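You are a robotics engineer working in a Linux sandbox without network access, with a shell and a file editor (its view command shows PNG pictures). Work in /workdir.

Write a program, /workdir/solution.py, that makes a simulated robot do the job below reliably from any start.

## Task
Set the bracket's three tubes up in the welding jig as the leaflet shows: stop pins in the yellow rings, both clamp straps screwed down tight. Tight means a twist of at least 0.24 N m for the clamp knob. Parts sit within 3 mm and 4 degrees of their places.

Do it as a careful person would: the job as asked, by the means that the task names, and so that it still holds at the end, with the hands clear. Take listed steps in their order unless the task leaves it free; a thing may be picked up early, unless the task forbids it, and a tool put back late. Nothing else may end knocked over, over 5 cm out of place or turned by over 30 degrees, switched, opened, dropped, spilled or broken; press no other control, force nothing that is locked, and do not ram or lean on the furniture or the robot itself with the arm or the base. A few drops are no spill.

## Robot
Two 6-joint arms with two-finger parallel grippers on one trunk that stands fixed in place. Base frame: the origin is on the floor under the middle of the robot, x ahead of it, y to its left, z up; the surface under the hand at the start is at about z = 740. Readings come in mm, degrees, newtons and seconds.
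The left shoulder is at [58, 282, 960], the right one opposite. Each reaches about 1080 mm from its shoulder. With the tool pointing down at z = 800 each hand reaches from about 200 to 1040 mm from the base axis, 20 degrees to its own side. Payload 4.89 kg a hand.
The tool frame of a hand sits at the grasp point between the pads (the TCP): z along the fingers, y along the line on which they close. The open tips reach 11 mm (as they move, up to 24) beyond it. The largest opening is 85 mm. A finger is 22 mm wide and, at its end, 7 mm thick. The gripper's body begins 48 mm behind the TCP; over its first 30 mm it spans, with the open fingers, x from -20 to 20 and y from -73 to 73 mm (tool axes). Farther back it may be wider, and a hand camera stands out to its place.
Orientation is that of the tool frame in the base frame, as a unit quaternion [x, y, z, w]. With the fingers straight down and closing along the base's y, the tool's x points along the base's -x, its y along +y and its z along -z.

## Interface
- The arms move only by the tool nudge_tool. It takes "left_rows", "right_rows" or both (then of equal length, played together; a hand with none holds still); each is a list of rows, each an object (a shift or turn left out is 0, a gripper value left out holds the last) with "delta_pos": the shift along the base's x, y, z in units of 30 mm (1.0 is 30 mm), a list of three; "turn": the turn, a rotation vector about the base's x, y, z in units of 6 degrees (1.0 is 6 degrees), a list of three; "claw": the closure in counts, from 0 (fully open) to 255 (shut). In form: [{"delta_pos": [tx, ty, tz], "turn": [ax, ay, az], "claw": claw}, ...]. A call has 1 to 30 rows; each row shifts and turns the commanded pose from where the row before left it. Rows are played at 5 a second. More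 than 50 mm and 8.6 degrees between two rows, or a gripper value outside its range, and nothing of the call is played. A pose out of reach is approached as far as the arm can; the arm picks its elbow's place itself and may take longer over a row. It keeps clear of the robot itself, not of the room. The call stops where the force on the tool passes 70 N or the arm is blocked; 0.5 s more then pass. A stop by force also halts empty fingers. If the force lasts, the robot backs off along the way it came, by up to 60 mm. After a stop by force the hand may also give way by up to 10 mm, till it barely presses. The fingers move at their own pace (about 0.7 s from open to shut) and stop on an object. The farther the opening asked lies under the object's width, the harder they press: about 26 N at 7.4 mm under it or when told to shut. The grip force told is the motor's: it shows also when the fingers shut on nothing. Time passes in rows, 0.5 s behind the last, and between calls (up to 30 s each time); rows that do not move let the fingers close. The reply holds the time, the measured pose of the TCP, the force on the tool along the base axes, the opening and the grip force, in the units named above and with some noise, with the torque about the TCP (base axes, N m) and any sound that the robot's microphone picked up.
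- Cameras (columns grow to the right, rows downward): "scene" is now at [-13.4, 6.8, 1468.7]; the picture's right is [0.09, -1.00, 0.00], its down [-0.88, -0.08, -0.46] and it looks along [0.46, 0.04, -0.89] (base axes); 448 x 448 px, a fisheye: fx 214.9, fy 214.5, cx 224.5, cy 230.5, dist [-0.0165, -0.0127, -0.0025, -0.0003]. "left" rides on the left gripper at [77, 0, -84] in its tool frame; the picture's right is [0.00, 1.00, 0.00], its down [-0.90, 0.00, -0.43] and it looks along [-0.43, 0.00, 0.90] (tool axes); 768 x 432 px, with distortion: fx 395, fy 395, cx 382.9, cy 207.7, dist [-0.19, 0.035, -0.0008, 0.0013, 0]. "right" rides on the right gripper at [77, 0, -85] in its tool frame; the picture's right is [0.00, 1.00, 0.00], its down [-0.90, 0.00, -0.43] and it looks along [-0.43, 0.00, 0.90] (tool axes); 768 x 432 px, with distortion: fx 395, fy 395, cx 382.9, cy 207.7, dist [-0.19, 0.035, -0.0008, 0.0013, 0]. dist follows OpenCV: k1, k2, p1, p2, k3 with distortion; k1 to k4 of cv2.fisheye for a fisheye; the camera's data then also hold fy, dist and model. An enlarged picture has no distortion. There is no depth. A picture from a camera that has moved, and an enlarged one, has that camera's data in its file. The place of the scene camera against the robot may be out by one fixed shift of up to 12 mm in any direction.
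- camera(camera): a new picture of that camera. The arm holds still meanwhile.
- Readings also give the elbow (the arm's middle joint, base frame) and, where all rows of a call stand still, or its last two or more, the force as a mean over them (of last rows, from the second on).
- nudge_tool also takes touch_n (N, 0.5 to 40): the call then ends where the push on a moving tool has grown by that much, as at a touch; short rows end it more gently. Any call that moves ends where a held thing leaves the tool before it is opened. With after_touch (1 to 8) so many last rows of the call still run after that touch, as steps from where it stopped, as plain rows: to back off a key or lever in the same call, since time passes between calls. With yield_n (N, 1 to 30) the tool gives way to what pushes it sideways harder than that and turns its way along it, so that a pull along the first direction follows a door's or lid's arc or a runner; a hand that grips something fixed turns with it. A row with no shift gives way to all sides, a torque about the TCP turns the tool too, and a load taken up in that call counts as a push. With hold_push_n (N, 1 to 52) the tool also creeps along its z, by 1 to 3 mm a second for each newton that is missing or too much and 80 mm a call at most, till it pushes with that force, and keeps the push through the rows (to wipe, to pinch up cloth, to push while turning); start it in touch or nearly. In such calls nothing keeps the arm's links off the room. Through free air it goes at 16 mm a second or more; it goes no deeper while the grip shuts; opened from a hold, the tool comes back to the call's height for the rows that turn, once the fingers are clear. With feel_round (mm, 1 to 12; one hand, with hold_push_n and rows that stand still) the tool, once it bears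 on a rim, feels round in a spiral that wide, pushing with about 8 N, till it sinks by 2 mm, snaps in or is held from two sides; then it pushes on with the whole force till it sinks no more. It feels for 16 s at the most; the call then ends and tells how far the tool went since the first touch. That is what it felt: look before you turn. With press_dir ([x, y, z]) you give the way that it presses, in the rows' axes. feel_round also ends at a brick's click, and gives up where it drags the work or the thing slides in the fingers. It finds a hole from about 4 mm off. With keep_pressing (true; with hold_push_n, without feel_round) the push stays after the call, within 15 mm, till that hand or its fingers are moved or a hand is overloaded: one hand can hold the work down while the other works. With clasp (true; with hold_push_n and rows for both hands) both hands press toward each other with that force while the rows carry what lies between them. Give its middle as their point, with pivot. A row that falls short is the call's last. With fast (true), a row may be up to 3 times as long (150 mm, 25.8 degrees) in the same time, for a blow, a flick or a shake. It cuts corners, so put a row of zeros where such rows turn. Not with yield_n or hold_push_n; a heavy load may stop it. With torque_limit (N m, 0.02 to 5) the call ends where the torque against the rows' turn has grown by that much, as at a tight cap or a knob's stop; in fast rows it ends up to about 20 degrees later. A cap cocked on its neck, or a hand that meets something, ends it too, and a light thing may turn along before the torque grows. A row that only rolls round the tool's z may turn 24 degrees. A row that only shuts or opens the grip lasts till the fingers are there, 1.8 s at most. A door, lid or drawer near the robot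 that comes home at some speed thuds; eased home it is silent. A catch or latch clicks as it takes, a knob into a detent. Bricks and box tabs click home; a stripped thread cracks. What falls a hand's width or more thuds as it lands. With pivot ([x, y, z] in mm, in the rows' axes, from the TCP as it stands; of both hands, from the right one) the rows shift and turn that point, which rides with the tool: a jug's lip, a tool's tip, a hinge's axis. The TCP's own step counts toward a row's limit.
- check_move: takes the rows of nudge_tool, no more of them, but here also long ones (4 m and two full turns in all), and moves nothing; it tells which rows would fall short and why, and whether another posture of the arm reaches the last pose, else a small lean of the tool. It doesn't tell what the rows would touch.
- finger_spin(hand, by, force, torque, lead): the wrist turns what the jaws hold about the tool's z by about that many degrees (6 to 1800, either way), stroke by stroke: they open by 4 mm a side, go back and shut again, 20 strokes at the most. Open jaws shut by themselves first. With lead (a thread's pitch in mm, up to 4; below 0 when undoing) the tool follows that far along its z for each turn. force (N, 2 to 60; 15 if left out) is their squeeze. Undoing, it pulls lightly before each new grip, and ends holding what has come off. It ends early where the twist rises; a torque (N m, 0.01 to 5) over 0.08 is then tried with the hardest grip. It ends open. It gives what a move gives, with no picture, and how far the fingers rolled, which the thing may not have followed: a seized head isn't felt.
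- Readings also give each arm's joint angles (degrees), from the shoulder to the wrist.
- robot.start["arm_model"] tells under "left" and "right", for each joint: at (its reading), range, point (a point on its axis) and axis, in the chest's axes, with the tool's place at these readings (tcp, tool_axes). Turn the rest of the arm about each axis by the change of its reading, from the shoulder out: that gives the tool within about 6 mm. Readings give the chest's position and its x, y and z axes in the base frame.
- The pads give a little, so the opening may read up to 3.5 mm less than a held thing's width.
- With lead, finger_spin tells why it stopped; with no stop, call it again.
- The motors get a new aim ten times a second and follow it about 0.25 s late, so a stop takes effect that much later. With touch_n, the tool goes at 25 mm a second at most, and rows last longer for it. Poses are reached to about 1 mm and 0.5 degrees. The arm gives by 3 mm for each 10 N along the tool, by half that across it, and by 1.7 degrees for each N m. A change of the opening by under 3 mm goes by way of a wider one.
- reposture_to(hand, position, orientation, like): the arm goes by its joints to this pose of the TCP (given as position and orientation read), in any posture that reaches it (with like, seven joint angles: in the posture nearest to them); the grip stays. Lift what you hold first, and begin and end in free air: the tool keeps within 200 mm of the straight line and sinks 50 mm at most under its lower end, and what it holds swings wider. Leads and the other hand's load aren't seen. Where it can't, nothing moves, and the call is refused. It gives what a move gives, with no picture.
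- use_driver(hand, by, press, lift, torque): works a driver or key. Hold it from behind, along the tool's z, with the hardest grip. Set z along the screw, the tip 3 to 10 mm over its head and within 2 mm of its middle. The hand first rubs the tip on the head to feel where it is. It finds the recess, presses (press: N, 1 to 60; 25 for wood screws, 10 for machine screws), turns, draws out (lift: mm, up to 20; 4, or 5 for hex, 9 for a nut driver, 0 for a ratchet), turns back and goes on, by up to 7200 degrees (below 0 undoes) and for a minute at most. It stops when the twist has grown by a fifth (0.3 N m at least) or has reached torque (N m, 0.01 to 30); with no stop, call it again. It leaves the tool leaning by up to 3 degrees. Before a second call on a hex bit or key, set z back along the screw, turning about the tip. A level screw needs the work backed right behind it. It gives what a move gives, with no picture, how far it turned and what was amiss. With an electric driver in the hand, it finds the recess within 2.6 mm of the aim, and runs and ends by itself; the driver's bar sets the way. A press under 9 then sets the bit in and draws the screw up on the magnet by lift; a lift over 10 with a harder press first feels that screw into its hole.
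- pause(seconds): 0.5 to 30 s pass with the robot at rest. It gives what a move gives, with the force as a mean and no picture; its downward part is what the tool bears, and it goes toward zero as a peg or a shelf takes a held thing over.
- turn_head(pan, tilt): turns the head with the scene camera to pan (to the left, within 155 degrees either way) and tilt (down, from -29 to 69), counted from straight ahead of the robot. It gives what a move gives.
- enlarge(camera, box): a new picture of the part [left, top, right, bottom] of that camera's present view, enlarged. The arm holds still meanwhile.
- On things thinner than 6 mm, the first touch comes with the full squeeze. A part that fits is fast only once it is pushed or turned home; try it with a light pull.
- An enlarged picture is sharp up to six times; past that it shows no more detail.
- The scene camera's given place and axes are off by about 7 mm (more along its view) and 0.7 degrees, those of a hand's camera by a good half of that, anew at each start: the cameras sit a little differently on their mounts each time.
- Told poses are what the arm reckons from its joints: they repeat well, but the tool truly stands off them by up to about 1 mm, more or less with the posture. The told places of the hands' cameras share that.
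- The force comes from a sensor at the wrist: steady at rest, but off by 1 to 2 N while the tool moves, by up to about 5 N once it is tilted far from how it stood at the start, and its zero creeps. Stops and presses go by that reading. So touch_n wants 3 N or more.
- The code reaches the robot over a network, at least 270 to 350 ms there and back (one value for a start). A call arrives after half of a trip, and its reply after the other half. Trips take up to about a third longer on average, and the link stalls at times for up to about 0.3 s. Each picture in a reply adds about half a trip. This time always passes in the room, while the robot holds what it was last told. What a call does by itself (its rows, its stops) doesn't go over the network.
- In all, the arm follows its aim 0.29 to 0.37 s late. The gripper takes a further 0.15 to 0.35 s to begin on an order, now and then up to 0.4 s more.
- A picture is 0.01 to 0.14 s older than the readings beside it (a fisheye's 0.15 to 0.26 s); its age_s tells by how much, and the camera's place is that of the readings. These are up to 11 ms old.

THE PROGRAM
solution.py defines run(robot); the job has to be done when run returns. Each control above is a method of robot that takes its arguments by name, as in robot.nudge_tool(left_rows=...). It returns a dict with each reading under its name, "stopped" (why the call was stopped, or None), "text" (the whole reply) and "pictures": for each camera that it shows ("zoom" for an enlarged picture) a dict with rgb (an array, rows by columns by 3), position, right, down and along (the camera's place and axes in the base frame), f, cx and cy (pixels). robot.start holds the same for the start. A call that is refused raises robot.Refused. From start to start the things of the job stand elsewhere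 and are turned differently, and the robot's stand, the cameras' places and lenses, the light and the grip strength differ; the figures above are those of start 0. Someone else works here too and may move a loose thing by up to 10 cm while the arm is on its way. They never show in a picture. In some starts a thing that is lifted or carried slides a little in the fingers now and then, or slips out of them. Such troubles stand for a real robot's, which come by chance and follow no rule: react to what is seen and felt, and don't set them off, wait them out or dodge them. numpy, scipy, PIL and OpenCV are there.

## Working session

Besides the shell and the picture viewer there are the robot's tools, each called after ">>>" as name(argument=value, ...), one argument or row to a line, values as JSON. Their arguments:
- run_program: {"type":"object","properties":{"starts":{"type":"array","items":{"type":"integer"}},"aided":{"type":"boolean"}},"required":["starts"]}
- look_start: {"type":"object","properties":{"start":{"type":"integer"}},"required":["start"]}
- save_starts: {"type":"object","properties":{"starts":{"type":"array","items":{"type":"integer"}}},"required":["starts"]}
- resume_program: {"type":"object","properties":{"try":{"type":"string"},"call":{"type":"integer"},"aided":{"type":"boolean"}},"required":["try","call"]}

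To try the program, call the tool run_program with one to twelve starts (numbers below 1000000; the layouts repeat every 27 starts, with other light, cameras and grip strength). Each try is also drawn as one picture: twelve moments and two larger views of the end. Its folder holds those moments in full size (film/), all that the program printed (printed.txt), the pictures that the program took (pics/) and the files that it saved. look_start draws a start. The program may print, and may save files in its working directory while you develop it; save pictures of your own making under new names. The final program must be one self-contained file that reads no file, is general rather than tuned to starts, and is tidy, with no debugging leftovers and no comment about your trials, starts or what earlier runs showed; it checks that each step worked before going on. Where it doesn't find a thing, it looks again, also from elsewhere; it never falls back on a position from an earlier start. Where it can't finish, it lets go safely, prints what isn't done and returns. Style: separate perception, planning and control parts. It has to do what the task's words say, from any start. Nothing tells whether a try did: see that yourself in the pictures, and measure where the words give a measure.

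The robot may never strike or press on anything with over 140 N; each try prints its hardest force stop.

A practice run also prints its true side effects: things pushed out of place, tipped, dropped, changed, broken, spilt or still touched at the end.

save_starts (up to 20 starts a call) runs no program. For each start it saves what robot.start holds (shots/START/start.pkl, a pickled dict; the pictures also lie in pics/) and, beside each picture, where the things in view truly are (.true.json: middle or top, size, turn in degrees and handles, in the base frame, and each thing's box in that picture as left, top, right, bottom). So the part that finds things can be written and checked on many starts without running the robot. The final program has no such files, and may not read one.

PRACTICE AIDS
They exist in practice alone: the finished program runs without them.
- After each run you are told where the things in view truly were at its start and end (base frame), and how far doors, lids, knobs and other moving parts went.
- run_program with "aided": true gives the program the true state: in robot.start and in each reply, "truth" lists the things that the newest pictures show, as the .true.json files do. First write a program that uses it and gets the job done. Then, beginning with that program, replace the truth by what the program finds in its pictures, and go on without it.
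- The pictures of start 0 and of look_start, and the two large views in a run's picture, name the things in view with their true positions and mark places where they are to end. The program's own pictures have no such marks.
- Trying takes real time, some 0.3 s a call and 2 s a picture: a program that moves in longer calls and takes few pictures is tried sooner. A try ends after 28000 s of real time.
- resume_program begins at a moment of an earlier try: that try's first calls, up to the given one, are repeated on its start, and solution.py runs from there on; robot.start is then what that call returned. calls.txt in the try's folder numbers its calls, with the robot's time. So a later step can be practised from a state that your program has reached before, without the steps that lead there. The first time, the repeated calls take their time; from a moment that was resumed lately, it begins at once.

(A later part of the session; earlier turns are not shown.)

```bash
cd /workdir && cat src/a_geometry.py src/b_models.py
```

```text
"""Sets a bracket's three tubes up in the welding jig, in the order of the jig's leaflet.

Parts of this file: geometry and models, perception, planning, control, and the job itself.
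Lengths are in mm and angles in degrees; a pose is a 4 x 4 matrix in the robot's base frame.
"""
from dataclasses import dataclass
from functools import cached_property, lru_cache, partial
from itertools import cycle, islice, product

import cv2
import numpy as np
from scipy.ndimage import map_coordinates
from scipy.optimize import least_squares
from scipy.spatial import ConvexHull
from scipy.spatial.transform import Rotation

# ======================================================================================
# Geometry
# ======================================================================================

UP = np.array([0.0, 0.0, 1.0])


def frame(position=(0, 0, 0), axes=None):
    pose = np.eye(4)
    pose[:3, 3] = position
    if axes is not None:
        pose[:3, :3] = axes
    return pose


def shift(x, y, z):
    return frame((x, y, z))


def turn(axis, degrees):
    """A turn about the "x", "y" or "z" axis."""
    i, j = {"x": (1, 2), "y": (2, 0), "z": (0, 1)}[axis]
    cos, sin = np.cos(np.radians(degrees)), np.sin(np.radians(degrees))
    pose = np.eye(4)
    pose[i, i], pose[i, j], pose[j, i], pose[j, j] = cos, -sin, sin, cos
    return pose


def twist(six):
    """The pose given by a shift and a rotation vector."""
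    return frame(six[:3], cv2.Rodrigues(np.radians(np.asarray(six[3:6], float)))[0])


def inverse(pose):
    return frame(-pose[:3, :3].T @ pose[:3, 3], pose[:3, :3].T)


def apply(pose, points):
    return np.asarray(points, float) @ pose[:3, :3].T + pose[:3, 3]


def moved(pose, by):
    return frame(by) @ pose


def difference(start, end):
    """The shift and the rotation vector, in base axes, that lead from one pose to another."""
    rotation = Rotation.from_matrix(end[:3, :3] @ start[:3, :3].T)
    return end[:3, 3] - start[:3, 3], rotation.as_rotvec(degrees=True)


def between(start, end, share):
    offset, rotation = difference(start, end)
    return frame(start[:3, 3] + share * offset, twist([0, 0, 0, *(share * rotation)])[:3, :3] @ start[:3, :3])


def norm(vector):
    return float(np.linalg.norm(vector))


def wrapped(degrees, period=360.0):
    return (degrees + period / 2) % period - period / 2


def heading(vector):
    return float(np.degrees(np.arctan2(vector[1], vector[0])))


def angle_between(a, b):
    return float(np.degrees(np.arccos(np.clip(np.dot(a, b) / (norm(a) * norm(b)), -1, 1))))


def circle(radius, z, count=24):
    angles = np.linspace(0, 2 * np.pi, count, endpoint=False)
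    return np.column_stack([radius * np.cos(angles), radius * np.sin(angles), np.full(count, float(z))])


def corners(xs, ys, zs):
    return np.array(list(product(xs, ys, zs)), float)


FINGERS_DOWN = turn("y", 180)


class Kinematics:
    """A six-joint arm with an offset wrist, measured from the robot's own arm model.

    A posture is (azimuth of the arm's plane, the tool's distance along that plane, its height,
    the wrist's pitch, side tilt and roll).
    """

    def __init__(self, model, chest):
        points, axes = np.array(model["point"]), np.array(model["axis"])
        normal = axes[1]

        def in_plane(vector):
            return norm(vector - normal * (vector @ normal))

        self.shoulder = points[0] + chest
        self.upper_arm, self.forearm = in_plane(points[3] - points[1]), in_plane(points[4] - points[3])
        self.side_offset = (points[5] - points[0]) @ normal
        self.wrist_link = abs((points[6] - points[5]) @ axes[5])
        self.hand_length = abs((points[5] - np.array(model["tcp"])) @ axes[6])
        self.bend_limit, self.roll_limit = model["range"][4][1], min(np.abs(model["range"][6]))

    def postures(self, poses):
        poses = np.asarray(poses)
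        tool = poses[..., :3, 3] - self.shoulder
        wrist = tool - self.hand_length * poses[..., :3, 2]
        radius = np.maximum(np.hypot(wrist[..., 0], wrist[..., 1]), abs(self.side_offset))
        azimuth = np.arctan2(wrist[..., 1], wrist[..., 0]) - np.arcsin(self.side_offset / radius)
        cos, sin = np.cos(azimuth)[..., None], np.sin(azimuth)[..., None]
        axes = poses[..., :3, :3] @ FINGERS_DOWN[:3, :3]
        along = cos * axes[..., 0, :] + sin * axes[..., 1, :]
        across = cos * axes[..., 1, :] - sin * axes[..., 0, :]
        return np.stack([np.degrees(azimuth),
                         tool[..., 0] * cos[..., 0] + tool[..., 1] * sin[..., 0],
                         poses[..., 2, 3],
                         np.degrees(np.arctan2(along[..., 2], axes[..., 2, 2])),
                         np.degrees(np.arcsin(np.clip(-across[..., 2], -1, 1))),
                         np.degrees(np.arctan2(across[..., 0], across[..., 1]))], -1)

    def pose(self, posture):
        azimuth, distance, height, pitch, tilt, roll = posture
        wrist = turn("y", pitch) @ turn("x", tilt) @ turn("z", roll) @ FINGERS_DOWN
        place = shift(distance, self.side_offset + self.hand_length * wrist[1, 2], height - self.shoulder[2])
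        return frame(self.shoulder) @ turn("z", azimuth) @ place @ wrist

    def wrist(self, postures):
        """How far out from the shoulder, and how far above it, the forearm ends in each posture."""
        postures = np.asarray(postures)
        pitch, tilt = np.radians(postures[..., 3]), np.radians(postures[..., 4])
        hand = self.hand_length * np.cos(tilt)
        out = postures[..., 1] + hand * np.sin(pitch) - self.wrist_link * np.cos(pitch)
        up = postures[..., 2] - self.shoulder[2] + hand * np.cos(pitch) + self.wrist_link * np.sin(pitch)
        return out, up

    def spare_reach(self, postures):
        """How much farther out the tool could be in each posture."""
        out, up = self.wrist(postures)
        return np.sqrt(np.maximum((self.upper_arm + self.forearm) ** 2 - up ** 2, 0)) - out

    def wrist_bend(self, postures):
        """The angle of the joint at the forearm's end."""
        out, up = self.wrist(postures)
        distance = np.hypot(out, up)
        cosine = (self.forearm ** 2 + distance ** 2 - self.upper_arm ** 2) / (2 * self.forearm * distance)
        return np.degrees(np.arctan2(out, up) + np.arccos(np.clip(cosine, -1, 1))) - postures[..., 3]

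    def reaches(self, poses, spare=4.0, spare_roll=4.0):
        postures = self.postures(poses)
        return ((self.spare_reach(postures) >= spare) & (postures[..., 1] > 380) & (np.abs(postures[..., 4]) < 65)
                & (self.wrist_bend(postures) < self.bend_limit - 6) & (np.abs(postures[..., 5]) <= self.roll_limit - spare_roll))



# ======================================================================================
# Models: the parts, the jig and its bench, and the hand
# ======================================================================================


class Solid:
    """A convex body, as its corner points and the planes of its faces."""

    def __init__(self, points, planes=None):
        self.points = np.asarray(points, float)
        self.planes = np.unique(ConvexHull(self.points).equations.round(4), axis=0) if planes is None else planes
        self.low, self.high = self.points.min(0), self.points.max(0)

    def at(self, pose):
        normals = self.planes[:, :3] @ pose[:3, :3].T
        return Solid(apply(pose, self.points), np.column_stack([normals, self.planes[:, 3] - normals @ pose[:3, 3]]))

    def distance(self, points):
        return (points @ self.planes[:, :3].T + self.planes[:, 3]).max(-1)

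    def hides(self, eye, points, grown=0.0):
        """Whether the body lies between the eye and each point."""
        height = self.planes[:, :3] @ eye + self.planes[:, 3] - grown
        slope = (points - eye) @ self.planes[:, :3].T
        crossing = -height / np.where(np.abs(slope) < 1e-9, 1e-9, slope)
        enters = np.where(slope <= -1e-9, crossing, 0).max(-1)
        leaves = np.where(slope > -1e-9, crossing, 1).min(-1)
        return np.maximum(enters, 0) < np.minimum(leaves, 1)

    @cached_property
    def creases(self):
        """Points along the edges, each with the edge's direction, its share of the length, and both faces' normals."""
        hull = ConvexHull(self.points)
        normals = hull.equations[:, :3]
        rows = []
        for face, neighbours in enumerate(hull.neighbors):
            for corner, other in enumerate(neighbours):
                if other > face and normals[face] @ normals[other] < 0.9999:
                    a, b = self.points[np.delete(hull.simplices[face], corner)]
                    count = int(np.clip(norm(b - a) // 2, 1, 40))
                    rows += [(a + (b - a) * (i + 0.5) / count, (b - a) / count, normals[face], normals[other])
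                             for i in range(count)]
        return np.array(rows).transpose(1, 0, 2)

    def skin(self, spacing):
        """Points spread over the body's surface."""
        hull = ConvexHull(self.points)
        points = [self.points]
        for a, b, c in self.points[hull.simplices]:
            count = int(2 * max(norm(b - a), norm(c - a), norm(c - b)) / spacing) + 1
            u, v = (np.indices((count + 1, count + 1)) / count).reshape(2, -1, 1)
            points.append((a + u * (b - a) + v * (c - a))[(u + v)[:, 0] <= 1 + 1e-9])
        points = np.vstack(points)
        return points[np.unique(np.round(points / spacing), axis=0, return_index=True)[1]]


def box(xs, ys, zs):
    return Solid(corners(xs, ys, zs))


def turned_body(*profile, count=24):
    """A body of revolution from (radius, z) pairs."""
    return Solid(np.vstack([circle(radius, z, count) for radius, z in profile]))


def tube(length, mitre=0.0):
    """Square tube along x with rounded edges; a mitre shortens its +y face at both ends."""
    quarter = circle(2.5, 0, 12)[:4, :2] + 10.0
    section = np.vstack([quarter * signs for signs in product((1, -1), repeat=2)])
    return Solid([(end * (length / 2 - mitre * (y + 12.5)), y, z) for end in (1, -1) for y, z in section])


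def tube_top(length, mitre=0.0):
    """The top face alone: a tube's sides mirror whatever it lies on."""
    return Solid([(end * (length / 2 - mitre * (y + 12.5)), y, z) for end in (1, -1) for y in (-12, 12) for z in (11.5, 12.3)])


def brace_side(length, side):
    """The face that is uppermost when the brace lies on its side."""
    return box((-length / 2, length / 2), (11.5 * side, 12.3 * side), (-12, 12))


def knob_outline():
    def rim(angle, inset, z):
        radius = 17.0 + 1.8 * np.cos(np.radians(5 * angle)) - inset
        return radius * np.cos(np.radians(angle)), radius * np.sin(np.radians(angle)), z

    lobe = Solid([rim(angle, inset, z) for angle in range(-24, 25, 8) for inset, z in ((1.5, -2), (0, 0), (0, 10), (1.8, 12))])
    hub = turned_body((11, -12), (11, 0), count=16)
    return [lobe.at(turn("z", 72 * i)) for i in range(5)] + [turned_body((15.3, -1), (15.3, 11), count=15), hub]


@dataclass(eq=False)
class Kind:
    """A sort of part. Its frame has x along a bar, and z along the axis of a round part."""
    name: str
    count: int
    colour: str
    outline: list
    body: list
    width: float
    twins: list
    round: bool = False

    def outline_in(self, pose):
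        return [BRACE_SIDES[int(pose[2, 1] > 0)]] if self is BRACE and abs(pose[2, 1]) > 0.7 else self.outline

    @cached_property
    def points(self):
        return np.vstack([solid.points for solid in self.body])

    @cached_property
    def skin(self):
        return np.vstack([solid.skin(5.0) for solid in self.body])


PIN_BODY = turned_body((12.5, -17.5), (12.5, 15.5), (10.5, 17.5))
PIN_SHANK = turned_body((5.7, -31.5), (7.7, -29.5), (7.7, -17.5), count=12)
STRAP_BAR = box((-50, 50), (-12.5, 12.5), (-4, 4))
BRACE_SIDES = [brace_side(146, -1), brace_side(101, 1)]
FOUR_FACES = [turn("x", roll) for roll in (0, 90, 180, 270)]

PIN = Kind("stop pin", 3, "gold", [PIN_BODY], [PIN_BODY, PIN_SHANK], 25, [np.eye(4)], round=True)
KNOB = Kind("clamp knob", 2, "red", knob_outline(), [turned_body((18.0, -12), (18.0, 12))], 35, [np.eye(4)], round=True)
STRAP = Kind("clamp strap", 2, "green", [STRAP_BAR], [STRAP_BAR], 25, FOUR_FACES[::2])
LONG = Kind("long tube", 1, "steel", [tube_top(250)], [tube(250)], 25, FOUR_FACES)
SHORT = Kind("short tube", 1, "steel", [tube_top(175)], [tube(175)], 25, FOUR_FACES)
BRACE = Kind("brace", 1, "steel", [tube_top(149, 1.0)], [tube(149, 1.0)], 25, [np.eye(4), turn("y", 180)])
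KINDS = [PIN, KNOB, STRAP, LONG, SHORT, BRACE]


@dataclass(eq=False)
class Part:
    kind: Kind
    pose: np.ndarray
    placed: bool = False
    in_the_way: bool = False

    @property
    def centre(self):
        return self.pose[:3, 3]

    def solids(self):
        return [solid.at(self.pose) for solid in self.kind.body]

    def gap_to(self, other):
        return min(solid.distance(apply(self.pose, self.kind.skin)).min() for solid in other.solids())


# The jig's frame lies in the middle of its top face, with x away from the robot.
RINGS = np.array([[100.0, -75, 0], [-50, 125, 0], [0, 25, 0]])
COVERED = [(-100, 25), (-100, 75), (0, -125), (50, -125), (50, 125), (100, 125), (100, 75)]
HOLES = np.array([(x, y, 0.0) for x in range(-100, 101, 50) for y in range(-125, 126, 50) if (x, y) not in COVERED])
HOLE_RADIUS, RING_RADIUS = 7.9, 16.5
CLAMPS = [shift(37.5, -106.6, 0), shift(-85, 62.5, 0) @ turn("z", 90)]
STUD_TOP, BENCH_LEVEL, RAIL_LEVEL = 51.5, -16.0, -2.0

# A tube is lowered beside its place, and then slid against its stops in these two moves.
SLIDES = {LONG: np.array([(6, 0, 0), (0, 12, 0)]), SHORT: np.array([(0, 6, 0), (12, 0, 0)]),
          BRACE: np.array([(8, 0, 0), (0, 8, 0)])}

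BENCH = box((-215, 485), (-600, 600), (-60, BENCH_LEVEL))
PLATE = box((-125, 125), (-150, 150), (BENCH_LEVEL, 0))
FENCE = [box((87.5, 103.5), (59, 128.5), (0, 18)), box((38, 103.5), (112.5, 128.5), (0, 18))]
STUDS = [solid.at(clamp) for clamp in CLAMPS
         for solid in (turned_body((4, 0), (4, STUD_TOP), count=8), turned_body((8, 0), (8, 6.5), count=8))]
HEELS = [solid.at(clamp) for clamp in CLAMPS
         for solid in (box((-52, -32), (-18, 18), (0, 25)), box((-52, -32), (13.5, 18), (25, 30)),
                       box((-52, -32), (-18, -13.5), (25, 30)))]
TABS = [box((-15, 15), (-168, 168), (BENCH_LEVEL, -10))]
STRAP_REST = [box((-92, -77), (-320, -210), (BENCH_LEVEL, RAIL_LEVEL)), box((-32, -17), (-320, -210), (BENCH_LEVEL, RAIL_LEVEL)),
              box((-77, -32), (-275, -255), (BENCH_LEVEL, -9))]
PIN_RACK = [box((76, 113), (-375, -225), (BENCH_LEVEL, 6)), box((85, 105), (-388, -212), (BENCH_LEVEL, -10))]
FIXTURES = [PLATE, *FENCE, *STUDS, *HEELS, *TABS, *STRAP_REST, *PIN_RACK]
RING_MARKS = [turned_body((RING_RADIUS + 1, -0.2), (RING_RADIUS + 1, 0.2), count=12).at(frame(ring)) for ring in RINGS]

# The leaflet stands like a tent; its frame lies in the middle of its front foot.
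LEAFLET = Solid([(x, y, z) for y in (-210, 210) for x, z in ((0, 0), (135, 265), (193, 0))])

CAMERA = frame((77, 0, -85), np.column_stack([(0, 1, 0), (-0.9018, 0, -0.4323), (-0.4323, 0, 0.9018)]))
WIDEST = 85.0


def finger_tip(opening):
    """How far the tips reach beyond the tool's origin."""
    return 11 + np.sqrt(57.5 ** 2 - (37 - (WIDEST - opening) / 2) ** 2) - 44


@lru_cache(maxsize=None)
def fingers(opening):
    """The pads and links of both fingers, in the tool's frame."""
    tip, y = finger_tip(opening), opening / 2
    pad = Solid([(x, y + out, tip - back) for x in (-11, 11) for out, back in ((0, 0), (7.5, 0), (7.5, 7), (0, 38), (7.5, 38))])
    back = Solid([(x, y + out, tip - back) for x in (-8, 8) for out, back in ((7.5, 7), (13, 14), (13, 38), (7.5, 38))])
    link = Solid([(x, y + out, tip - back) for x in (-14, 14) for out, back in ((0, 38), (22, 37), (31, 44), (0, 55))]
                 + [(x, side, z) for x in (-19, 19) for side, z in ((71, -72), (71, -95), (10, -95), (10, -50))])
    return [solid.at(turn("z", yaw)) for solid in (pad, back, link) for yaw in (0, 180)]


PALM = box((-20, 20), (-40, 40), (-100, -48))
HAND_BACK = [turned_body((42, -100), (42, -190), count=12), box((-55, -30), (-18, 18), (-120, -83)),
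             box((30, 98), (-25, 25), (-115, -82)), turned_body((45, -185), (70, -215), (70, -275), (45, -305), count=12)]


@lru_cache(maxsize=None)
def hand_skin(opening):
    """Points on the hand in the tool's frame, and the room that each of them needs."""
    pieces = [(solid, 3.5, 0.0) for solid in fingers(opening)[:4]] + [(solid, 8.0, 3.0) for solid in (*fingers(opening)[4:], PALM)]
    pieces += [(solid, 18.0, 12.0) for solid in HAND_BACK]
    skins = [solid.skin(spacing) for solid, spacing, _ in pieces]
    return np.vstack(skins), np.concatenate([np.full(len(skin), piece[2]) for skin, piece in zip(skins, pieces)])
```

```bash
cd /workdir && cat src/c_view.py; sed -n 278,325p src/e_plan.py
```

```text
# ======================================================================================
# Perception: pictures, the jig, and where the cameras truly sit
# ======================================================================================


def ramp(values, zero_at, one_at):
    return np.clip((values - zero_at) / (one_at - zero_at), 0, 1)


class View:
    """A hand camera's picture, with the camera's place corrected by its mounting error."""

    def __init__(self, picture, mount, tool, opening, wood=None):
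        self.rgb = picture["rgb"]
        u, _, vt = np.linalg.svd(np.column_stack([picture["right"], picture["down"], picture["along"]]))
        self.told = frame(picture["position"], u @ vt)
        self.pose = self.told @ mount
        self.focal = float(picture["f"])
        self.centre = np.array([picture["cx"], picture["cy"]], float) - 0.5
        self.distortion = np.array(picture.get("dist", np.zeros(5)), float)
        self.size = np.array(self.rgb.shape[1::-1])
        self.tool, self.opening, self.wood = tool, opening, wood

    @property
    def eye(self):
        return self.pose[:3, 3]

    def project(self, points, pose=None):
        pose = self.pose if pose is None else pose
        local = (np.asarray(points, float) - pose[:3, 3]) @ pose[:3, :3]
        depth = np.maximum(local[..., 2], 1.0)
        x, y = local[..., 0] / depth, local[..., 1] / depth
        k1, k2, p1, p2, k3 = self.distortion
        r2 = np.minimum(x * x + y * y, 4.0)
        gain = 1 + r2 * (k1 + r2 * (k2 + r2 * k3))
        return self.centre + self.focal * np.stack([x * gain + 2 * p1 * x * y + p2 * (r2 + 2 * x * x),
                                                    y * gain + p1 * (r2 + 2 * y * y) + 2 * p2 * x * y], -1)

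    def inside(self, pixels, border=1.0):
        return np.all((pixels >= border) & (pixels <= self.size - 1 - border), axis=-1)

    def rays(self, pixels):
        plain = (np.asarray(pixels, float).reshape(-1, 1, 2) - self.centre) / self.focal
        plain = cv2.undistortPointsIter(plain, np.eye(3), self.distortion, None, None, (3, 25, 1e-7)).reshape(-1, 2)
        rays = np.column_stack([plain, np.ones(len(plain))]) @ self.pose[:3, :3].T
        return rays / np.linalg.norm(rays, axis=1, keepdims=True)

    def on_level(self, pixels, z):
        rays = self.rays(pixels)
        return self.eye + rays * ((z - self.eye[2]) / np.minimum(rays[:, 2], -1e-3))[:, None]

    def sample(self, image, pixels):
        """The image's values at the pixels; 0 outside it."""
        return map_coordinates(image, [pixels[..., 1], pixels[..., 0]], order=1, cval=0.0)

    def plan_view(self, image, origin, xs, ys):
        """The image as it lies on the x-y plane of the frame `origin`: rows along x, columns along y."""
        grid = np.stack([*np.meshgrid(xs, ys, indexing="ij"), np.zeros((len(xs), len(ys)))], -1)
        pixels = self.project(apply(origin, grid)).astype(np.float32)
        return cv2.remap(image, pixels[..., 0], pixels[..., 1], cv2.INTER_LINEAR)

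    @cached_property
    def hand(self):
        return [solid.at(self.tool) for solid in (*fingers(round(self.opening)), PALM)]

    @cached_property
    def channels(self):
        return cv2.split(self.rgb.astype(np.float32))

    @cached_property
    def log_colour(self):
        return np.log(cv2.GaussianBlur(self.rgb.astype(np.float32), (0, 0), 0.8) + 4)

    @cached_property
    def likeness(self):
        """How much each pixel looks like each material, from 0 to 1, judged against the bench's wood."""
        red, green, blue = np.moveaxis(self.log_colour - self.wood.astype(np.float32), -1, 0)
        cold, vivid = (blue - red) / 0.56, 2 * green - red - blue
        warm = red - green + 0.4 * vivid > 0
        neutral = ramp(np.abs(vivid), 0.3, 0.2)
        unpainted = np.maximum(ramp(cv2.GaussianBlur(vivid, (0, 0), 1.3), -0.04, 0), ramp(green, -0.2, 0.1))
        return {"gold": ramp(vivid, 0.1, 0.44) * warm,
                "green": ramp(vivid, 0.2, 0.8) * ~warm,
                "red": ramp(-vivid, 0.15, 0.6),
                "steel": ramp(cold, 0.4, 0.64) * ramp(cold, 0.95, 0.8) * ramp(green, -1.3, -0.8) * neutral * unpainted,
                "grey": ramp(cold, 0.15, 0.35) * ramp(cold, 0.95, 0.8) * neutral}

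    def brightness(self):
        return np.log(cv2.GaussianBlur(self.rgb.astype(np.float32).mean(2), (0, 0), 0.7) + 15)


def hole_evidence(view, origin, xs, ys):
    """A plan view that is high on dark spots the size of the jig's holes."""
    step = xs[1] - xs[0]
    plan = view.plan_view(view.brightness(), origin, xs, ys)
    spots = cv2.GaussianBlur(plan, (0, 0), 11 / step) - cv2.GaussianBlur(plan, (0, 0), 3.5 / step)
    valid = cv2.erode((plan > 2).astype(np.uint8), np.ones((int(24 / step),) * 2, np.uint8))
    return cv2.GaussianBlur(np.clip(spots, -0.1, 0.3) * valid, (0, 0), 4 / step)


def match_holes(view, origin, reach, yaws):
    """The jig's pose near `origin` (within `reach` in x and y) that best explains the dark spots."""
    step, half = 2.0, 100
    xs, ys = (np.arange(-r - half * step, r + half * step + 1, step) for r in reach)
    evidence = hole_evidence(view, origin, xs, ys)
    rgb = view.rgb.astype(np.float32) + 15
    yellow = view.plan_view(np.clip(np.log(rgb[..., 1] / rgb[..., 2]) - 0.6, 0, 0.3), origin, xs, ys)
    yellow = cv2.GaussianBlur(yellow, (0, 0), 14 / step)
    rows, columns = len(xs) - 2 * half, len(ys) - 2 * half
    best = (-np.inf, None)
    for yaw in yaws:
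        score = np.zeros((rows, columns), np.float32)
        for image, places, weight in ((evidence, HOLES, 1.0), (yellow, RINGS, 4.0)):
            for i, j, _ in np.round(apply(turn("z", yaw), places) / step).astype(int) + half:
                score += weight * image[i:i + rows, j:j + columns]
        i, j = np.unravel_index(score.argmax(), score.shape)
        if score[i, j] > best[0]:
            best = (score[i, j], origin @ shift(xs[i + half], ys[j + half], 0) @ turn("z", yaw))
    return best[1]


def measure_holes(view, jig, slack=4.0):
    """The jig's holes that show clearly, as their places in the jig and their pixels."""
    image = view.brightness()
    angles = np.linspace(0, 2 * np.pi, 40, endpoint=False)
    spokes = np.column_stack([np.cos(angles), np.sin(angles), np.zeros(40)])
    design = spokes + UP
    places, pixels = [], []
    for hole in HOLES:
        ringed = any(np.array_equal(hole, ring) for ring in RINGS)
        radius, sign = (RING_RADIUS, -1) if ringed else (HOLE_RADIUS, 1)
        centre = hole.copy()
        for span in (slack, 2.0, 1.5):
            radii = np.arange(radius - span - 0.5, radius + span + 0.5, 0.1)
            at = view.project(apply(jig, centre + spokes[:, None] * radii[:, None]))
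            if not view.inside(at).all():
                break
            profile = view.sample(image, at)
            rise = sign * (profile[:, 10:] - profile[:, :-10])
            found = radii[rise.argmax(1) + 5]
            weights = np.ones(40)
            for _ in range(8):
                fit = np.linalg.lstsq(design * weights[:, None], found * weights, rcond=None)[0]
                errors = found - design @ fit
                weights = 1 / np.hypot(1, errors / 0.25)
            centre[:2] += fit[:2]
        else:
            if (np.abs(errors) < 0.55).mean() > 0.8 and abs(fit[2] - radius) < 0.9 and np.median(rise.max(1)) > 0.04:
                places.append(hole)
                pixels.append(view.project(apply(jig, centre)))
    return np.array(places).reshape(-1, 3), np.array(pixels).reshape(-1, 2)


@dataclass
class Sighting:
    """The jig's holes as one picture shows them."""
    view: View
    places: np.ndarray
    pixels: np.ndarray

    @classmethod
    def of(cls, view, jig, reach=(16, 16), yaws=(-1, 0, 1)):
        return cls(view, *measure_holes(view, match_holes(view, jig, reach, yaws)))

    def errors(self, jig, camera=None):
        return (self.view.project(apply(jig, self.places), camera) - self.pixels).ravel() * 395 / self.view.focal


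def calibrate(sightings, jig):
    """The camera's mounting error and the jig's pose that agree with sightings from several sides."""
    def poses(x):
        return twist(x[:6]), jig @ twist([*x[6:9], 0, 0, x[9]])

    def residuals(x):
        mount, pose = poses(x)
        arm_errors = x[10:].reshape(-1, 6)
        seen = [s.errors(pose, s.view.told @ twist(error) @ mount) / 0.3 for s, error in zip(sightings, arm_errors)]
        return np.concatenate([*seen, x[:3] / 6, x[3:6] / 0.8, (arm_errors / ([0.5] * 3 + [0.06] * 3)).ravel()])

    start = least_squares(lambda x: residuals(np.r_[x, np.zeros(6 * len(sightings))]), np.zeros(10)).x
    fit = least_squares(residuals, np.r_[start, np.zeros(6 * len(sightings))], loss="soft_l1", f_scale=2.0)
    return poses(fit.x)


def jig_from_here(view, jig):
    """The jig's pose as this one picture has it, which takes out the arm's local error."""
    sighting = Sighting(view, *measure_holes(view, jig, 3.0))
    if len(sighting.places) < 3:
        return jig

    def pose(x):
        return frame(x[:3]) @ jig @ turn("z", x[3])

    fit = least_squares(lambda x: np.r_[sighting.errors(pose(x)) / 0.3, x / [1.0, 1.0, 0.5, 0.1]],
                        np.zeros(4), loss="soft_l1")
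    return pose(fit.x)



@lru_cache(maxsize=None)
def outlooks():
    """Tool attitudes that put a point well above the fingers in the picture, and the line of sight of each."""
    sight = (CAMERA @ turn("x", 10))[:3, :3]
    directions = [np.eye(4)] + [turn("z", way) @ turn("y", tilt) @ turn("z", -way)
                                for tilt in (12, 22, 32, 42, 52) for way in range(0, 360, 20)]
    cameras = np.array([(way @ turn("z", spin) @ turn("x", 180))[:3, :3] for way in directions for spin in range(0, 360, 15)])
    return np.array([frame(axes=camera @ sight.T) for camera in cameras]), cameras[:, :, 2]


def plan_look(scene, arm, now, points, towards, distance):
    """A tool pose from which the camera sees the points, looking about `towards`; and its cost."""
    tools, sights = outlooks()
    middle = (points.min(0) + points.max(0)) / 2
    options = []
    for stretch in (1.0, 1.3):
        tools = tools.copy()
        tools[:, :3, 3] = middle - stretch * distance * sights - tools[:, :3, :3] @ CAMERA[:3, 3]
        cameras = tools @ CAMERA
        local = (points[None] - cameras[:, None, :3, 3]) @ cameras[:, :3, :3]
        x, y = np.moveaxis(local[..., :2] / np.maximum(local[..., 2:], 1), -1, 0)
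        unseen = np.maximum.reduce([np.abs(x) - 1.0, -y - 0.5, y - 0.14, 0 * x]).mean(1)
        change = np.abs(arm.postures(tools) - arm.postures(now))[:, 3:].sum(1)
        costs = (0.25 * strain(arm, tools) + 60 * unseen + change / 120 + 5 * (stretch - 1)
                 + (np.degrees(np.arccos(np.clip(sights @ towards / norm(towards), -1, 1))) / 8) ** 2)
        options += [(costs[i], tools[i]) for i in np.argsort(costs)[:150] if np.isfinite(costs[i])]
    solids, floor = scene.obstacles(), scene.jig[2, 3] + CLEAR_LEVEL - 15
    for cost, tool in sorted(options, key=lambda option: option[0]):
        if apply(tool, hand_skin(WIDEST)[0])[:, 2].min() > floor and not (hand_gaps([tool], WIDEST, solids) < 15).any():
            return tool, cost
    return None, np.inf


def plan_route(scene, arm, start, end, opening, load=None):
    """Tool poses that lead up, over and down from start to end; `load` is a held part's points in the tool's frame."""
    points, needs = hand_skin(round(opening))
    if load is not None:
        points, needs = np.vstack([points, load]), np.r_[needs, np.zeros(len(load))]
    first, last = arm.postures(start), arm.postures(end)

    def leg(a, b):
        steps = max(norm(arm.pose(a)[:3, 3] - arm.pose(b)[:3, 3]) / 35, np.abs(a - b)[[0, 3, 4, 5]].sum() / 7.5)
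        postures = np.linspace(a, b, int(np.ceil(steps)) + 1)[1:]
        postures[:, 1] -= np.maximum(3 - arm.spare_reach(postures), 0)
        return [arm.pose(posture) for posture in postures]
```

```bash
cd /workdir && cat src/d_parts.py
```

```text
# ======================================================================================
# Perception: the loose parts and the leaflet
# ======================================================================================

FLAT = np.array([15, 15, 0.01, 0.01, 0.01, 15])
FREE = np.array([15, 15, 8, 12, 12, 15])
STRAP_ROLLS = (0, 35, -35, 90)


def hidden(view, points, solids, grown=0.0):
    """Whether any of the solids lies between the camera and each point."""
    flags = np.zeros(len(points), bool)
    if len(points):
        low, high = np.minimum(points.min(0), view.eye) - grown, np.maximum(points.max(0), view.eye) + grown
        for solid in solids:
            if (solid.high > low).all() and (solid.low < high).all():
                flags |= solid.hides(view.eye, points, grown)
    return flags


def beyond(view, points):
    """Points far along the same lines of sight."""
    rays = points - view.eye
    return view.eye + 1200 * rays / np.linalg.norm(rays, axis=1, keepdims=True)


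def in_sight(view, points, solids=()):
    return view.inside(view.project(points), 4) & ~hidden(view, points, view.hand, 1.0) & ~hidden(view, points, solids, 0.5)


def wood_colour(views, jig):
    """The bench's colour around the jig as this camera shows it."""
    grid = corners(np.arange(-200, 130, 10), np.arange(-400, 401, 10), [BENCH_LEVEL])
    points = apply(jig, grid[(grid[:, 0] < -140) | (np.abs(grid[:, 1]) > 175)])
    samples = []
    for view in views:
        columns, rows = view.project(points[in_sight(view, points)]).round().astype(int).T
        samples.append(view.log_colour[rows, columns])
    samples = np.vstack(samples)
    return np.median(samples - samples[:, 1:2], 0) + np.median(samples[:, 1])


def silhouette(kind, pose, view):
    """Points on a part's outline, the outward normal at each, and the length of outline that each stands for."""
    eye, outline = apply(inverse(pose), view.eye), kind.outline_in(pose)
    pieces = []
    for solid in outline:
        points, edges, first, second = solid.creases
        rays = points - eye
        rim = (np.sum(rays * first, 1) > 0) != (np.sum(rays * second, 1) > 0)
        rim[rim] = ~np.any([other.hides(eye, eye + 2 * rays[rim], -0.1) for other in outline if other is not solid], 0)
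        normals = np.cross(edges[rim], rays[rim] / np.linalg.norm(rays[rim], axis=1, keepdims=True))
        normals *= np.sign(np.sum(normals * (first + second)[rim], 1, keepdims=True))
        pieces.append((points[rim], normals))
    points, normals = (np.vstack(column) for column in zip(*pieces))
    lengths = np.maximum(np.linalg.norm(normals, axis=1), 1e-9)
    return apply(pose, points), (normals / lengths[:, None]) @ pose[:3, :3].T, lengths


def halfway(view, points, steps):
    """How many steps out from each point the picture is an even mix of the colours on both sides of it."""
    lines = view.project(points[:, None] + np.linspace(-2.5, 3, 12)[:, None] * steps[:, None])
    colours = np.stack([view.sample(channel, lines) for channel in view.channels], -1)
    colours -= colours[:, -2:].mean(1, keepdims=True)
    inner = colours[:, :2].mean(1, keepdims=True)
    mix = np.sum(colours * inner, -1) / (np.sum(inner * inner, -1) + 1)
    return np.clip(0.5 * ramp(mix, 0.2, 0.8).sum(1) - 2.75, -1.5, 2.0)


def leeway(kind, pose, normals, to_eye):
    """How far inside and outside its outline a part's colour may end: a face seen aslant mirrors the room."""
    facing = to_eye @ pose[:3, 2]
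    end_face = np.maximum(normals @ pose[:3, 2] * facing, 0) * (np.abs(facing) < 0.6) * kind.round
    side_face = np.maximum(-normals[:, 2], 0) * (np.abs(normals @ pose[:3, 0]) < 0.5) * (kind.colour == "steel")
    return -kind.width * end_face, kind.width * side_face


@dataclass
class Match:
    """A pose fitted to pictures, with lengths of outline on the part's four sides.

    `seen` could have shown, `found` did show, and `blended` has something of the same colour behind it.
    """
    kind: Kind
    pose: np.ndarray
    seen: np.ndarray
    found: np.ndarray
    blended: np.ndarray

    @property
    def score(self):
        return 2 * self.found.sum() - self.seen.sum() - 0.2 * self.blended.sum()

    @property
    def share(self):
        return self.found.sum() / max(self.seen.sum(), 1.0)

    @property
    def good(self):
        return self.found.sum() > 30 and self.share > 0.6 and np.all(self.found > 0.3 * (self.seen - 10))

    @property
    def whole(self):
        shown = self.found > 6
        return self.good and (shown.sum() >= 3 or shown[1::2].all()) and (self.found + self.blended).min() > 6

    @property
    def likely(self):
        return self.whole or (self.good and self.share > 0.75 and (self.found > 6).sum() >= 2)


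@dataclass
class Edges:
    """Points on a visible outline, and how far outside each of them the part's colour truly ends."""
    points: np.ndarray
    normals: np.ndarray
    lengths: np.ndarray
    blended: np.ndarray
    pixel: np.ndarray
    offsets: np.ndarray
    crossed: np.ndarray


class Fitter:
    """Fits parts' outlines to pictures, leaving out what other things hide or share a colour with."""

    def __init__(self, views, scene, ignoring=None):
        self.views, self.scene, self.ignoring = views, scene, ignoring
        self.others = [part for part in scene.parts if part is not ignoring]
        self.screens = scene.obstacles(ignoring)
        self.rings = [ring.at(scene.jig) for ring in RING_MARKS]

    def lookalikes(self, colour):
        solids = [solid for part in self.others if part.kind.colour == colour for solid in part.solids()]
        return solids + (self.rings if colour == "gold" else [])

    def edges(self, kind, pose, view, span):
        points, normals, lengths = silhouette(kind, pose, view)
        distances = np.linalg.norm(view.eye - points, axis=1)
        to_eye = (view.eye - points) / distances[:, None]
        usable = in_sight(view, points + 3 * to_eye, self.screens)
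        points, normals, lengths, pixel = points[usable], normals[usable], lengths[usable], distances[usable] / view.focal
        behind = beyond(view, points + normals)
        blends = hidden(view, behind, self.lookalikes(kind.colour), 0.5)
        if kind.colour == "steel":
            blends |= hidden(view, behind, [self.scene.leaflet]) | ~hidden(view, behind, [self.scene.bench])
        inward, outward = leeway(kind, pose, normals, to_eye[usable])
        steps = np.linspace(inward - span - 2 * pixel, outward + span + 2 * pixel, 33, axis=1)
        lines = view.project(points[:, None] + steps[..., None] * normals[:, None])
        profile = view.sample(view.likeness[kind.colour], lines) - 0.5
        last = np.cumsum(profile, 1).argmax(1).clip(0, 31)
        rows = np.arange(len(points))
        inner, outer = profile[rows, last], profile[rows, last + 1]
        crossed = (inner > 0) & (outer <= 0) & view.inside(lines[rows, last + 1])
        offsets = steps[rows, last] + (steps[:, 1] - steps[:, 0]) * inner / np.maximum(inner - outer, 1e-3) * crossed
        blur = 0.8 if kind.colour == "steel" else halfway(view, points + offsets[:, None] * normals, pixel[:, None] * normals)
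        offsets += crossed * pixel * blur
        return Edges(points, normals, lengths * ~blends, lengths * blends, pixel,
                     offsets - np.clip(offsets, inward, outward), crossed)

    def fit(self, kind, guess, slack, axes=np.eye(3), spans=(9, 9, 5, 3, 2, 1.2, 1.2)):
        """The best pose near the guess; `slack` is its spread in shift and turn along the given axes."""
        basis = np.kron(np.eye(2), axes)
        prior = basis @ np.diag(1 / np.square(slack)) @ basis.T
        pose = guess
        for span in spans:
            information, pull = prior.copy(), prior @ np.concatenate(difference(pose, guess))
            for view in self.views:
                edges = self.edges(kind, pose, view, span)
                rows = np.hstack([edges.normals, np.radians(np.cross(edges.points - pose[:3, 3], edges.normals))])
                trust = np.where(edges.crossed, 1, 0.3 * (span > 4)) * np.where(edges.offsets, 1, 0.1)
                weights = trust * edges.lengths / 8 / ((0.3 * span + 0.3 * edges.pixel) ** 2 + edges.offsets ** 2)
                information += (rows.T * weights) @ rows
                pull += rows.T @ (weights * edges.offsets)
            step = np.linalg.solve(information, pull)
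            pose = frame(pose[:3, 3] + step[:3], twist(step)[:3, :3] @ pose[:3, :3])
        return self.judge(kind, pose)

    def judge(self, kind, pose):
        totals = np.zeros((3, 4))
        for view in self.views:
            edges = self.edges(kind, pose, view, 2.5)
            local = edges.normals @ (view.pose if kind.round else turn("z", heading(pose[:3, 0])))[:3, :3]
            side = np.round(np.arctan2(0.8 * local[:, 1], local[:, 0]) / (np.pi / 2)).astype(int) % 4
            tolerance = (1.0 if kind.colour == "steel" else 0.6) + edges.pixel
            found = edges.lengths * edges.crossed * ramp(np.abs(edges.offsets), 2 * tolerance, 0.5 * tolerance)
            totals += [np.bincount(side, lengths, 4) for lengths in (edges.lengths, found, edges.blended)]
        return Match(kind, pose, *totals)


def right_way_up(kind, pose):
    return max((pose @ twin for twin in kind.twins), key=lambda twin: twin[2, 2])


def roll_of(pose):
    return float(np.degrees(np.arctan2(pose[2, 1], pose[2, 2])))


def levelled(kind, pose):
    """The nearest attitude in which the part rests on a flat surface, about the same middle."""
    if kind.round:
        bearing, tilt = heading(pose[:3, 2]), angle_between(pose[:3, 2], UP)
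        righting = turn("z", bearing) @ turn("y", 90 * round(tilt / 90) - tilt) @ turn("z", -bearing)
        return frame(pose[:3, 3], righting[:3, :3] @ pose[:3, :3])
    pose = right_way_up(kind, pose)
    on_edge = abs(roll_of(pose)) > (72 if kind is STRAP else 45)
    return frame(pose[:3, 3]) @ turn("z", heading(pose[:3, 0])) @ turn("x", 90 * np.sign(roll_of(pose)) * on_edge)


def bottom_of(kind, pose):
    return apply(pose, kind.points)[:, 2].min()


def set_on(kind, pose, level):
    return moved(pose, UP * (level - bottom_of(kind, pose)))


def lean_of(kind, pose):
    return angle_between(right_way_up(kind, pose)[:3, 2], levelled(kind, pose)[:3, 2])


def point_shank(fitter, pose):
    """A lying pin's pose, turned so that its shank is at the end where the pictures show grey."""
    def greyness(option):
        points = apply(option, corners((-3, 0, 3), (-3, 0, 3), (-22, -25, -28)))
        values = np.concatenate([view.sample(view.likeness["grey"], view.project(points[in_sight(view, points, [PIN_BODY.at(option)])]))
                                 for view in fitter.views])
        return (values.sum() + 2) / (len(values) + 5)

    return max((pose, pose @ turn("y", 180)), key=greyness)


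def merit(match):
    """A match's score; that a round part stands on its head takes more evidence."""
    return match.score - 0.25 * match.seen.sum() * (match.kind.round and match.pose[2, 2] < -0.7)


def fit_loose(fitter, scene, kind, guess):
    """A loose part's pose near the guess: resting flat if that explains the pictures, else leaning."""
    slack = FREE * ([1, 1, 1, 0.1, 1, 1] if kind.colour == "steel" else 1)
    free = fitter.fit(kind, guess, slack, turn("z", heading(guess[:3, 0]))[:3, :3])
    rest, levels = levelled(kind, free.pose), scene.levels_at(free.pose[:3, 3])
    rests = [set_on(kind, rest, level) for level in levels]
    if kind.round and abs(rest[2, 2]) > 0.7:
        rests += [set_on(kind, rest @ turn("x", 180), level) for level in levels]
    match = max((fitter.fit(kind, rest, FLAT, spans=(8, 5, 3, 2, 1.2, 1.2)) for rest in rests), key=merit)
    if free.share > match.share + (0.05 if scene.props(kind, free.pose, fitter.ignoring) else 0.3):
        match = free
    if kind is PIN and abs(match.pose[2, 2]) < 0.7:
        match.pose = point_shank(fitter, match.pose)
    return match


def patches(fitter, scene, view, colour):
    """Unexplained patches of a colour, each as points on a level a little over the bench."""
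    step, level = 2.5, scene.jig @ shift(0, 0, BENCH_LEVEL + 22)
    xs, ys = np.arange(BENCH.low[0] - 10, 400, step), np.arange(BENCH.low[1] + 10, BENCH.high[1] - 10, step)
    mask = (view.plan_view(view.likeness[colour], level, xs, ys) > 0.5).astype(np.uint8)
    grid = apply(level, np.stack([*np.meshgrid(xs, ys, indexing="ij"), np.zeros(mask.shape)], -1))
    points = beyond(view, grid[mask > 0])
    mask[mask > 0] = ~hidden(view, points, fitter.lookalikes(colour) + view.hand + [scene.leaflet], 2.0)
    size = 6 if colour == "steel" else 3
    count, labels = cv2.connectedComponents(cv2.morphologyEx(mask, cv2.MORPH_OPEN, np.ones((size, size), np.uint8)))
    found = [grid[labels == label] for label in range(1, count)]
    return [points for points in found if (1200 if colour == "steel" else 250) < len(points) * step ** 2 < 14000]


def guesses(scene, view, kind, patch):
    """Poses in which a part of this kind could make the patch."""
    middle = patch.mean(0)
    yaw = heading(np.linalg.svd(patch - middle, full_matrices=False)[2][0])
    attitudes = {PIN: [np.eye(4)] + [turn("z", yaw + by) @ turn("y", 90) for by in (0, 45, 90, 135)],
                 KNOB: [turn("z", by) for by in (0, 24, 48)]
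                 + [turn("z", yaw + by) @ turn("y", 90) @ turn("z", 18) for by in range(0, 360, 45)],
                 STRAP: [turn("z", yaw) @ turn("x", roll) for roll in STRAP_ROLLS],
                 BRACE: [turn("z", yaw) @ turn("x", roll) for roll in (0, 90, 180, 270)]}.get(kind, [turn("z", yaw)])
    for attitude, level in product(attitudes, scene.levels_at(middle)):
        pose = set_on(kind, attitude, level)
        pose = right_way_up(kind, pose)
        height = apply(pose, np.vstack([solid.points for solid in kind.outline_in(pose)]))[:, 2].mean()
        yield moved(pose, view.on_level(view.project(middle), height)[0] * [1, 1, 0])


def discover(views, scene, lenient):
    """Adds the parts that the views show and the scene does not hold yet; if lenient, also those seen only in part."""
    for colour, view in product(("gold", "red", "green", "steel"), views):
        for patch in patches(Fitter(views, scene), scene, view, colour):
            fitter = Fitter(views, scene)
            tries = [fitter.fit(kind, guess, FLAT, spans=(12, 8, 4, 2)) for kind in scene.missing() if kind.colour == colour
                     for guess in guesses(scene, view, kind, patch)]
            tries = sorted(tries, key=lambda match: -match.score)[:3]
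            best = max((fit_loose(fitter, scene, match.kind, match.pose) for match in tries),
                       key=merit, default=None)
            if best is not None and (best.likely if lenient else best.whole):
                scene.parts.append(Part(best.kind, best.pose))


def refresh(views, scene, lenient=False):
    """Brings the loose parts up to date with the views, and forgets those that are gone."""
    for part in [part for part in scene.parts if not part.placed]:
        fitter = Fitter(views, scene, part)
        if fitter.judge(part.kind, part.pose).seen.sum() < 70:
            continue
        starts = [part.pose]
        if part.kind is STRAP:
            flat, level = frame(part.centre) @ turn("z", heading(part.pose[:3, 0])), bottom_of(STRAP, part.pose)
            starts += [set_on(STRAP, flat @ turn("x", roll), level) for roll in STRAP_ROLLS]
        match = max((fit_loose(fitter, scene, part.kind, start) for start in starts), key=lambda match: match.score)
        if match.whole:
            part.pose = match.pose
        elif not match.good:
            scene.parts.remove(part)
    discover(views, scene, lenient)


def fit_in_hand(view, scene, kind, pose):
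    """Where a held part truly is. It may have sagged between the pads, or even swung; that takes more evidence."""
    across = view.tool[:3, 1]
    ahead = np.cross(across, pose[:3, 2]) if abs(across @ pose[:3, 2]) < 0.7 else view.tool[:3, 0]
    axes = np.column_stack([ahead / norm(ahead), across, np.cross(ahead / norm(ahead), across)])
    spin, wide = 15 if kind is KNOB else 0.7, (12, 9, 9, 5, 3, 2, 1.2, 0.8, 0.8)
    fitter = Fitter([view], scene)
    fitter.screens = []
    firm = fitter.fit(kind, pose, [0.7, 0.4, 0.5, 0.5, 1.0, spin], axes, spans=(3, 2, 1.2, 0.8, 0.8))
    sagged = fitter.fit(kind, pose, [1.0, 0.4, 8, 0.5, 1.0, spin], axes, spans=wide)
    swung = fitter.fit(kind, pose, [8, 0.5, 8, 0.7, 15, spin], axes, spans=wide)
    options = [(firm.share, firm), (sagged.good * sagged.share - 0.08, sagged), (swung.good * swung.share - 0.22, swung)]
    return max(options, key=lambda option: option[0])[1]


def is_in_place(views, scene, part):
    """Whether the views show a placed part where it should be."""
    fitter = Fitter(views, scene, part)
    spins = (0, 24, 48) if part.kind is KNOB else (0,)
    slack = [5, 5, 3, 2, 2, 15 if part.kind is KNOB else 4]
    match = max((fitter.fit(part.kind, part.pose @ turn("z", spin), slack, spans=(6, 5, 3, 2, 1.2, 1.2)) for spin in spins),
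                key=lambda match: match.score)
    offset, rotation = difference(part.pose, match.pose)
    trace("sits", part.kind.name, match.good, round(match.share, 2), offset, rotation, truth_error(part.kind, part.pose))
    return (match.good and norm(offset[:2]) < 2.6 and -6 < offset[2] < 3.5
            and norm(rotation[:2]) < 6 and (part.kind.round or abs(rotation[2]) < 3))


def find_leaflet(views, jig):
    """The leaflet's pose: pale paper inside its front face's border, and none outside it."""
    slope = np.array([135, 0, 265]) / np.hypot(135, 265)
    foot = [(y, 1) for y in np.linspace(-195, 195, 14)]
    sides = [(y, rise) for y in (-205, 205) for rise in (20, 50, 80, 110)]
    inner = np.array([(0, y, 0) + slope * (rise + 4) for y, rise in foot + sides])
    outer = np.array([(-7, y, 0) for y, _ in foot] + [(0, y * 1.06, 0) + slope * rise for y, rise in sides])
    papers = []
    for view in views:
        paper = view.likeness["grey"] * ramp(view.log_colour[..., 1] - view.wood[1], -0.6, -0.3)
        pixels = np.indices(view.size[::-1] // 4)[::-1].reshape(2, -1).T * 4 + 1.5
        clear = ~hidden(view, view.eye + 400 * view.rays(pixels), view.hand)
        clear = cv2.resize(clear.reshape(view.size[::-1] // 4).astype(np.float32), tuple(view.size))
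        papers.append(cv2.GaussianBlur((paper - 0.5) * clear, (0, 0), 1.5))

    def best_of(xs, ys, yaws):
        places = corners(xs, ys, [BENCH_LEVEL])
        best = (-np.inf,)
        for yaw in yaws:
            points = apply(jig, places[:, None] + apply(turn("z", yaw), np.vstack([inner, outer])))
            values = sum(view.sample(paper, view.project(points)) for view, paper in zip(views, papers))
            scores = values[:, :len(inner)].sum(1) - values[:, len(inner):].sum(1)
            best = max(best, (scores.max(), *places[scores.argmax(), :2], yaw))
        return best

    _, x, y, yaw = best_of(np.arange(130, 340, 8), np.arange(-300, 301, 12), np.arange(-30, 31, 3))
    score, x, y, yaw = best_of(x + np.arange(-8, 9, 2), y + np.arange(-18, 19, 3), yaw + np.arange(-3, 3.1, 1))
    return jig @ shift(x, y, BENCH_LEVEL) @ turn("z", yaw) if score > 6 else None


class Scene:
    """What is known of the workplace, and the places where the fingers have had a try already."""

    def __init__(self, jig):
        self.jig, self.parts, self.tried = jig, [], []
        self.bench = BENCH.at(jig)
        self.fixtures = [self.bench] + [solid.at(jig) for solid in FIXTURES]
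        self.leaflet = Solid(LEAFLET.points * [1, 2, 1]).at(jig @ shift(150, 0, BENCH_LEVEL))

    def obstacles(self, without=None):
        return self.fixtures + [self.leaflet] + [solid for part in self.parts if part is not without for solid in part.solids()]

    def props(self, kind, pose, without=None):
        """Whether a part in this pose leans, and has something to lean on."""
        skin = apply(pose, kind.skin)
        raised = skin[skin[:, 2] > skin[:, 2].min() + 4]
        return lean_of(kind, pose) > 5 and any(solid.distance(raised).min() < 3 for solid in self.obstacles(without)[1:])

    def missing(self):
        return [kind for kind in KINDS if sum(part.kind is kind for part in self.parts) < kind.count]

    def loose(self, kind):
        return [part for part in self.parts if part.kind is kind and not part.placed]

    def strays(self):
        """The loose parts that lie on the jig."""
        def on_jig(part):
            return (np.abs(apply(inverse(self.jig) @ part.pose, part.kind.skin)[:, :2]) < PLATE.high[:2] - 12).all(1).any()

        return [part for part in self.parts if not part.placed and on_jig(part)]

    def levels_at(self, point):
        """The heights of the surfaces that a part around this point could rest on."""
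        x, y, _ = apply(inverse(self.jig), point)
        outside = max(abs(x) - PLATE.high[0], abs(y) - PLATE.high[1])
        levels = [BENCH_LEVEL] * int(outside > -25) + [0.0] * int(outside < 15)
        levels += [RAIL_LEVEL] * int(abs(x + 55) < 60 and abs(y + 265) < 80)
        levels += [25.0] * any(part.placed and part.kind.colour == "steel" and part.solids()[0].distance(point) < 30
                               for part in self.parts)
        return [self.jig[2, 3] + level for level in levels]
```

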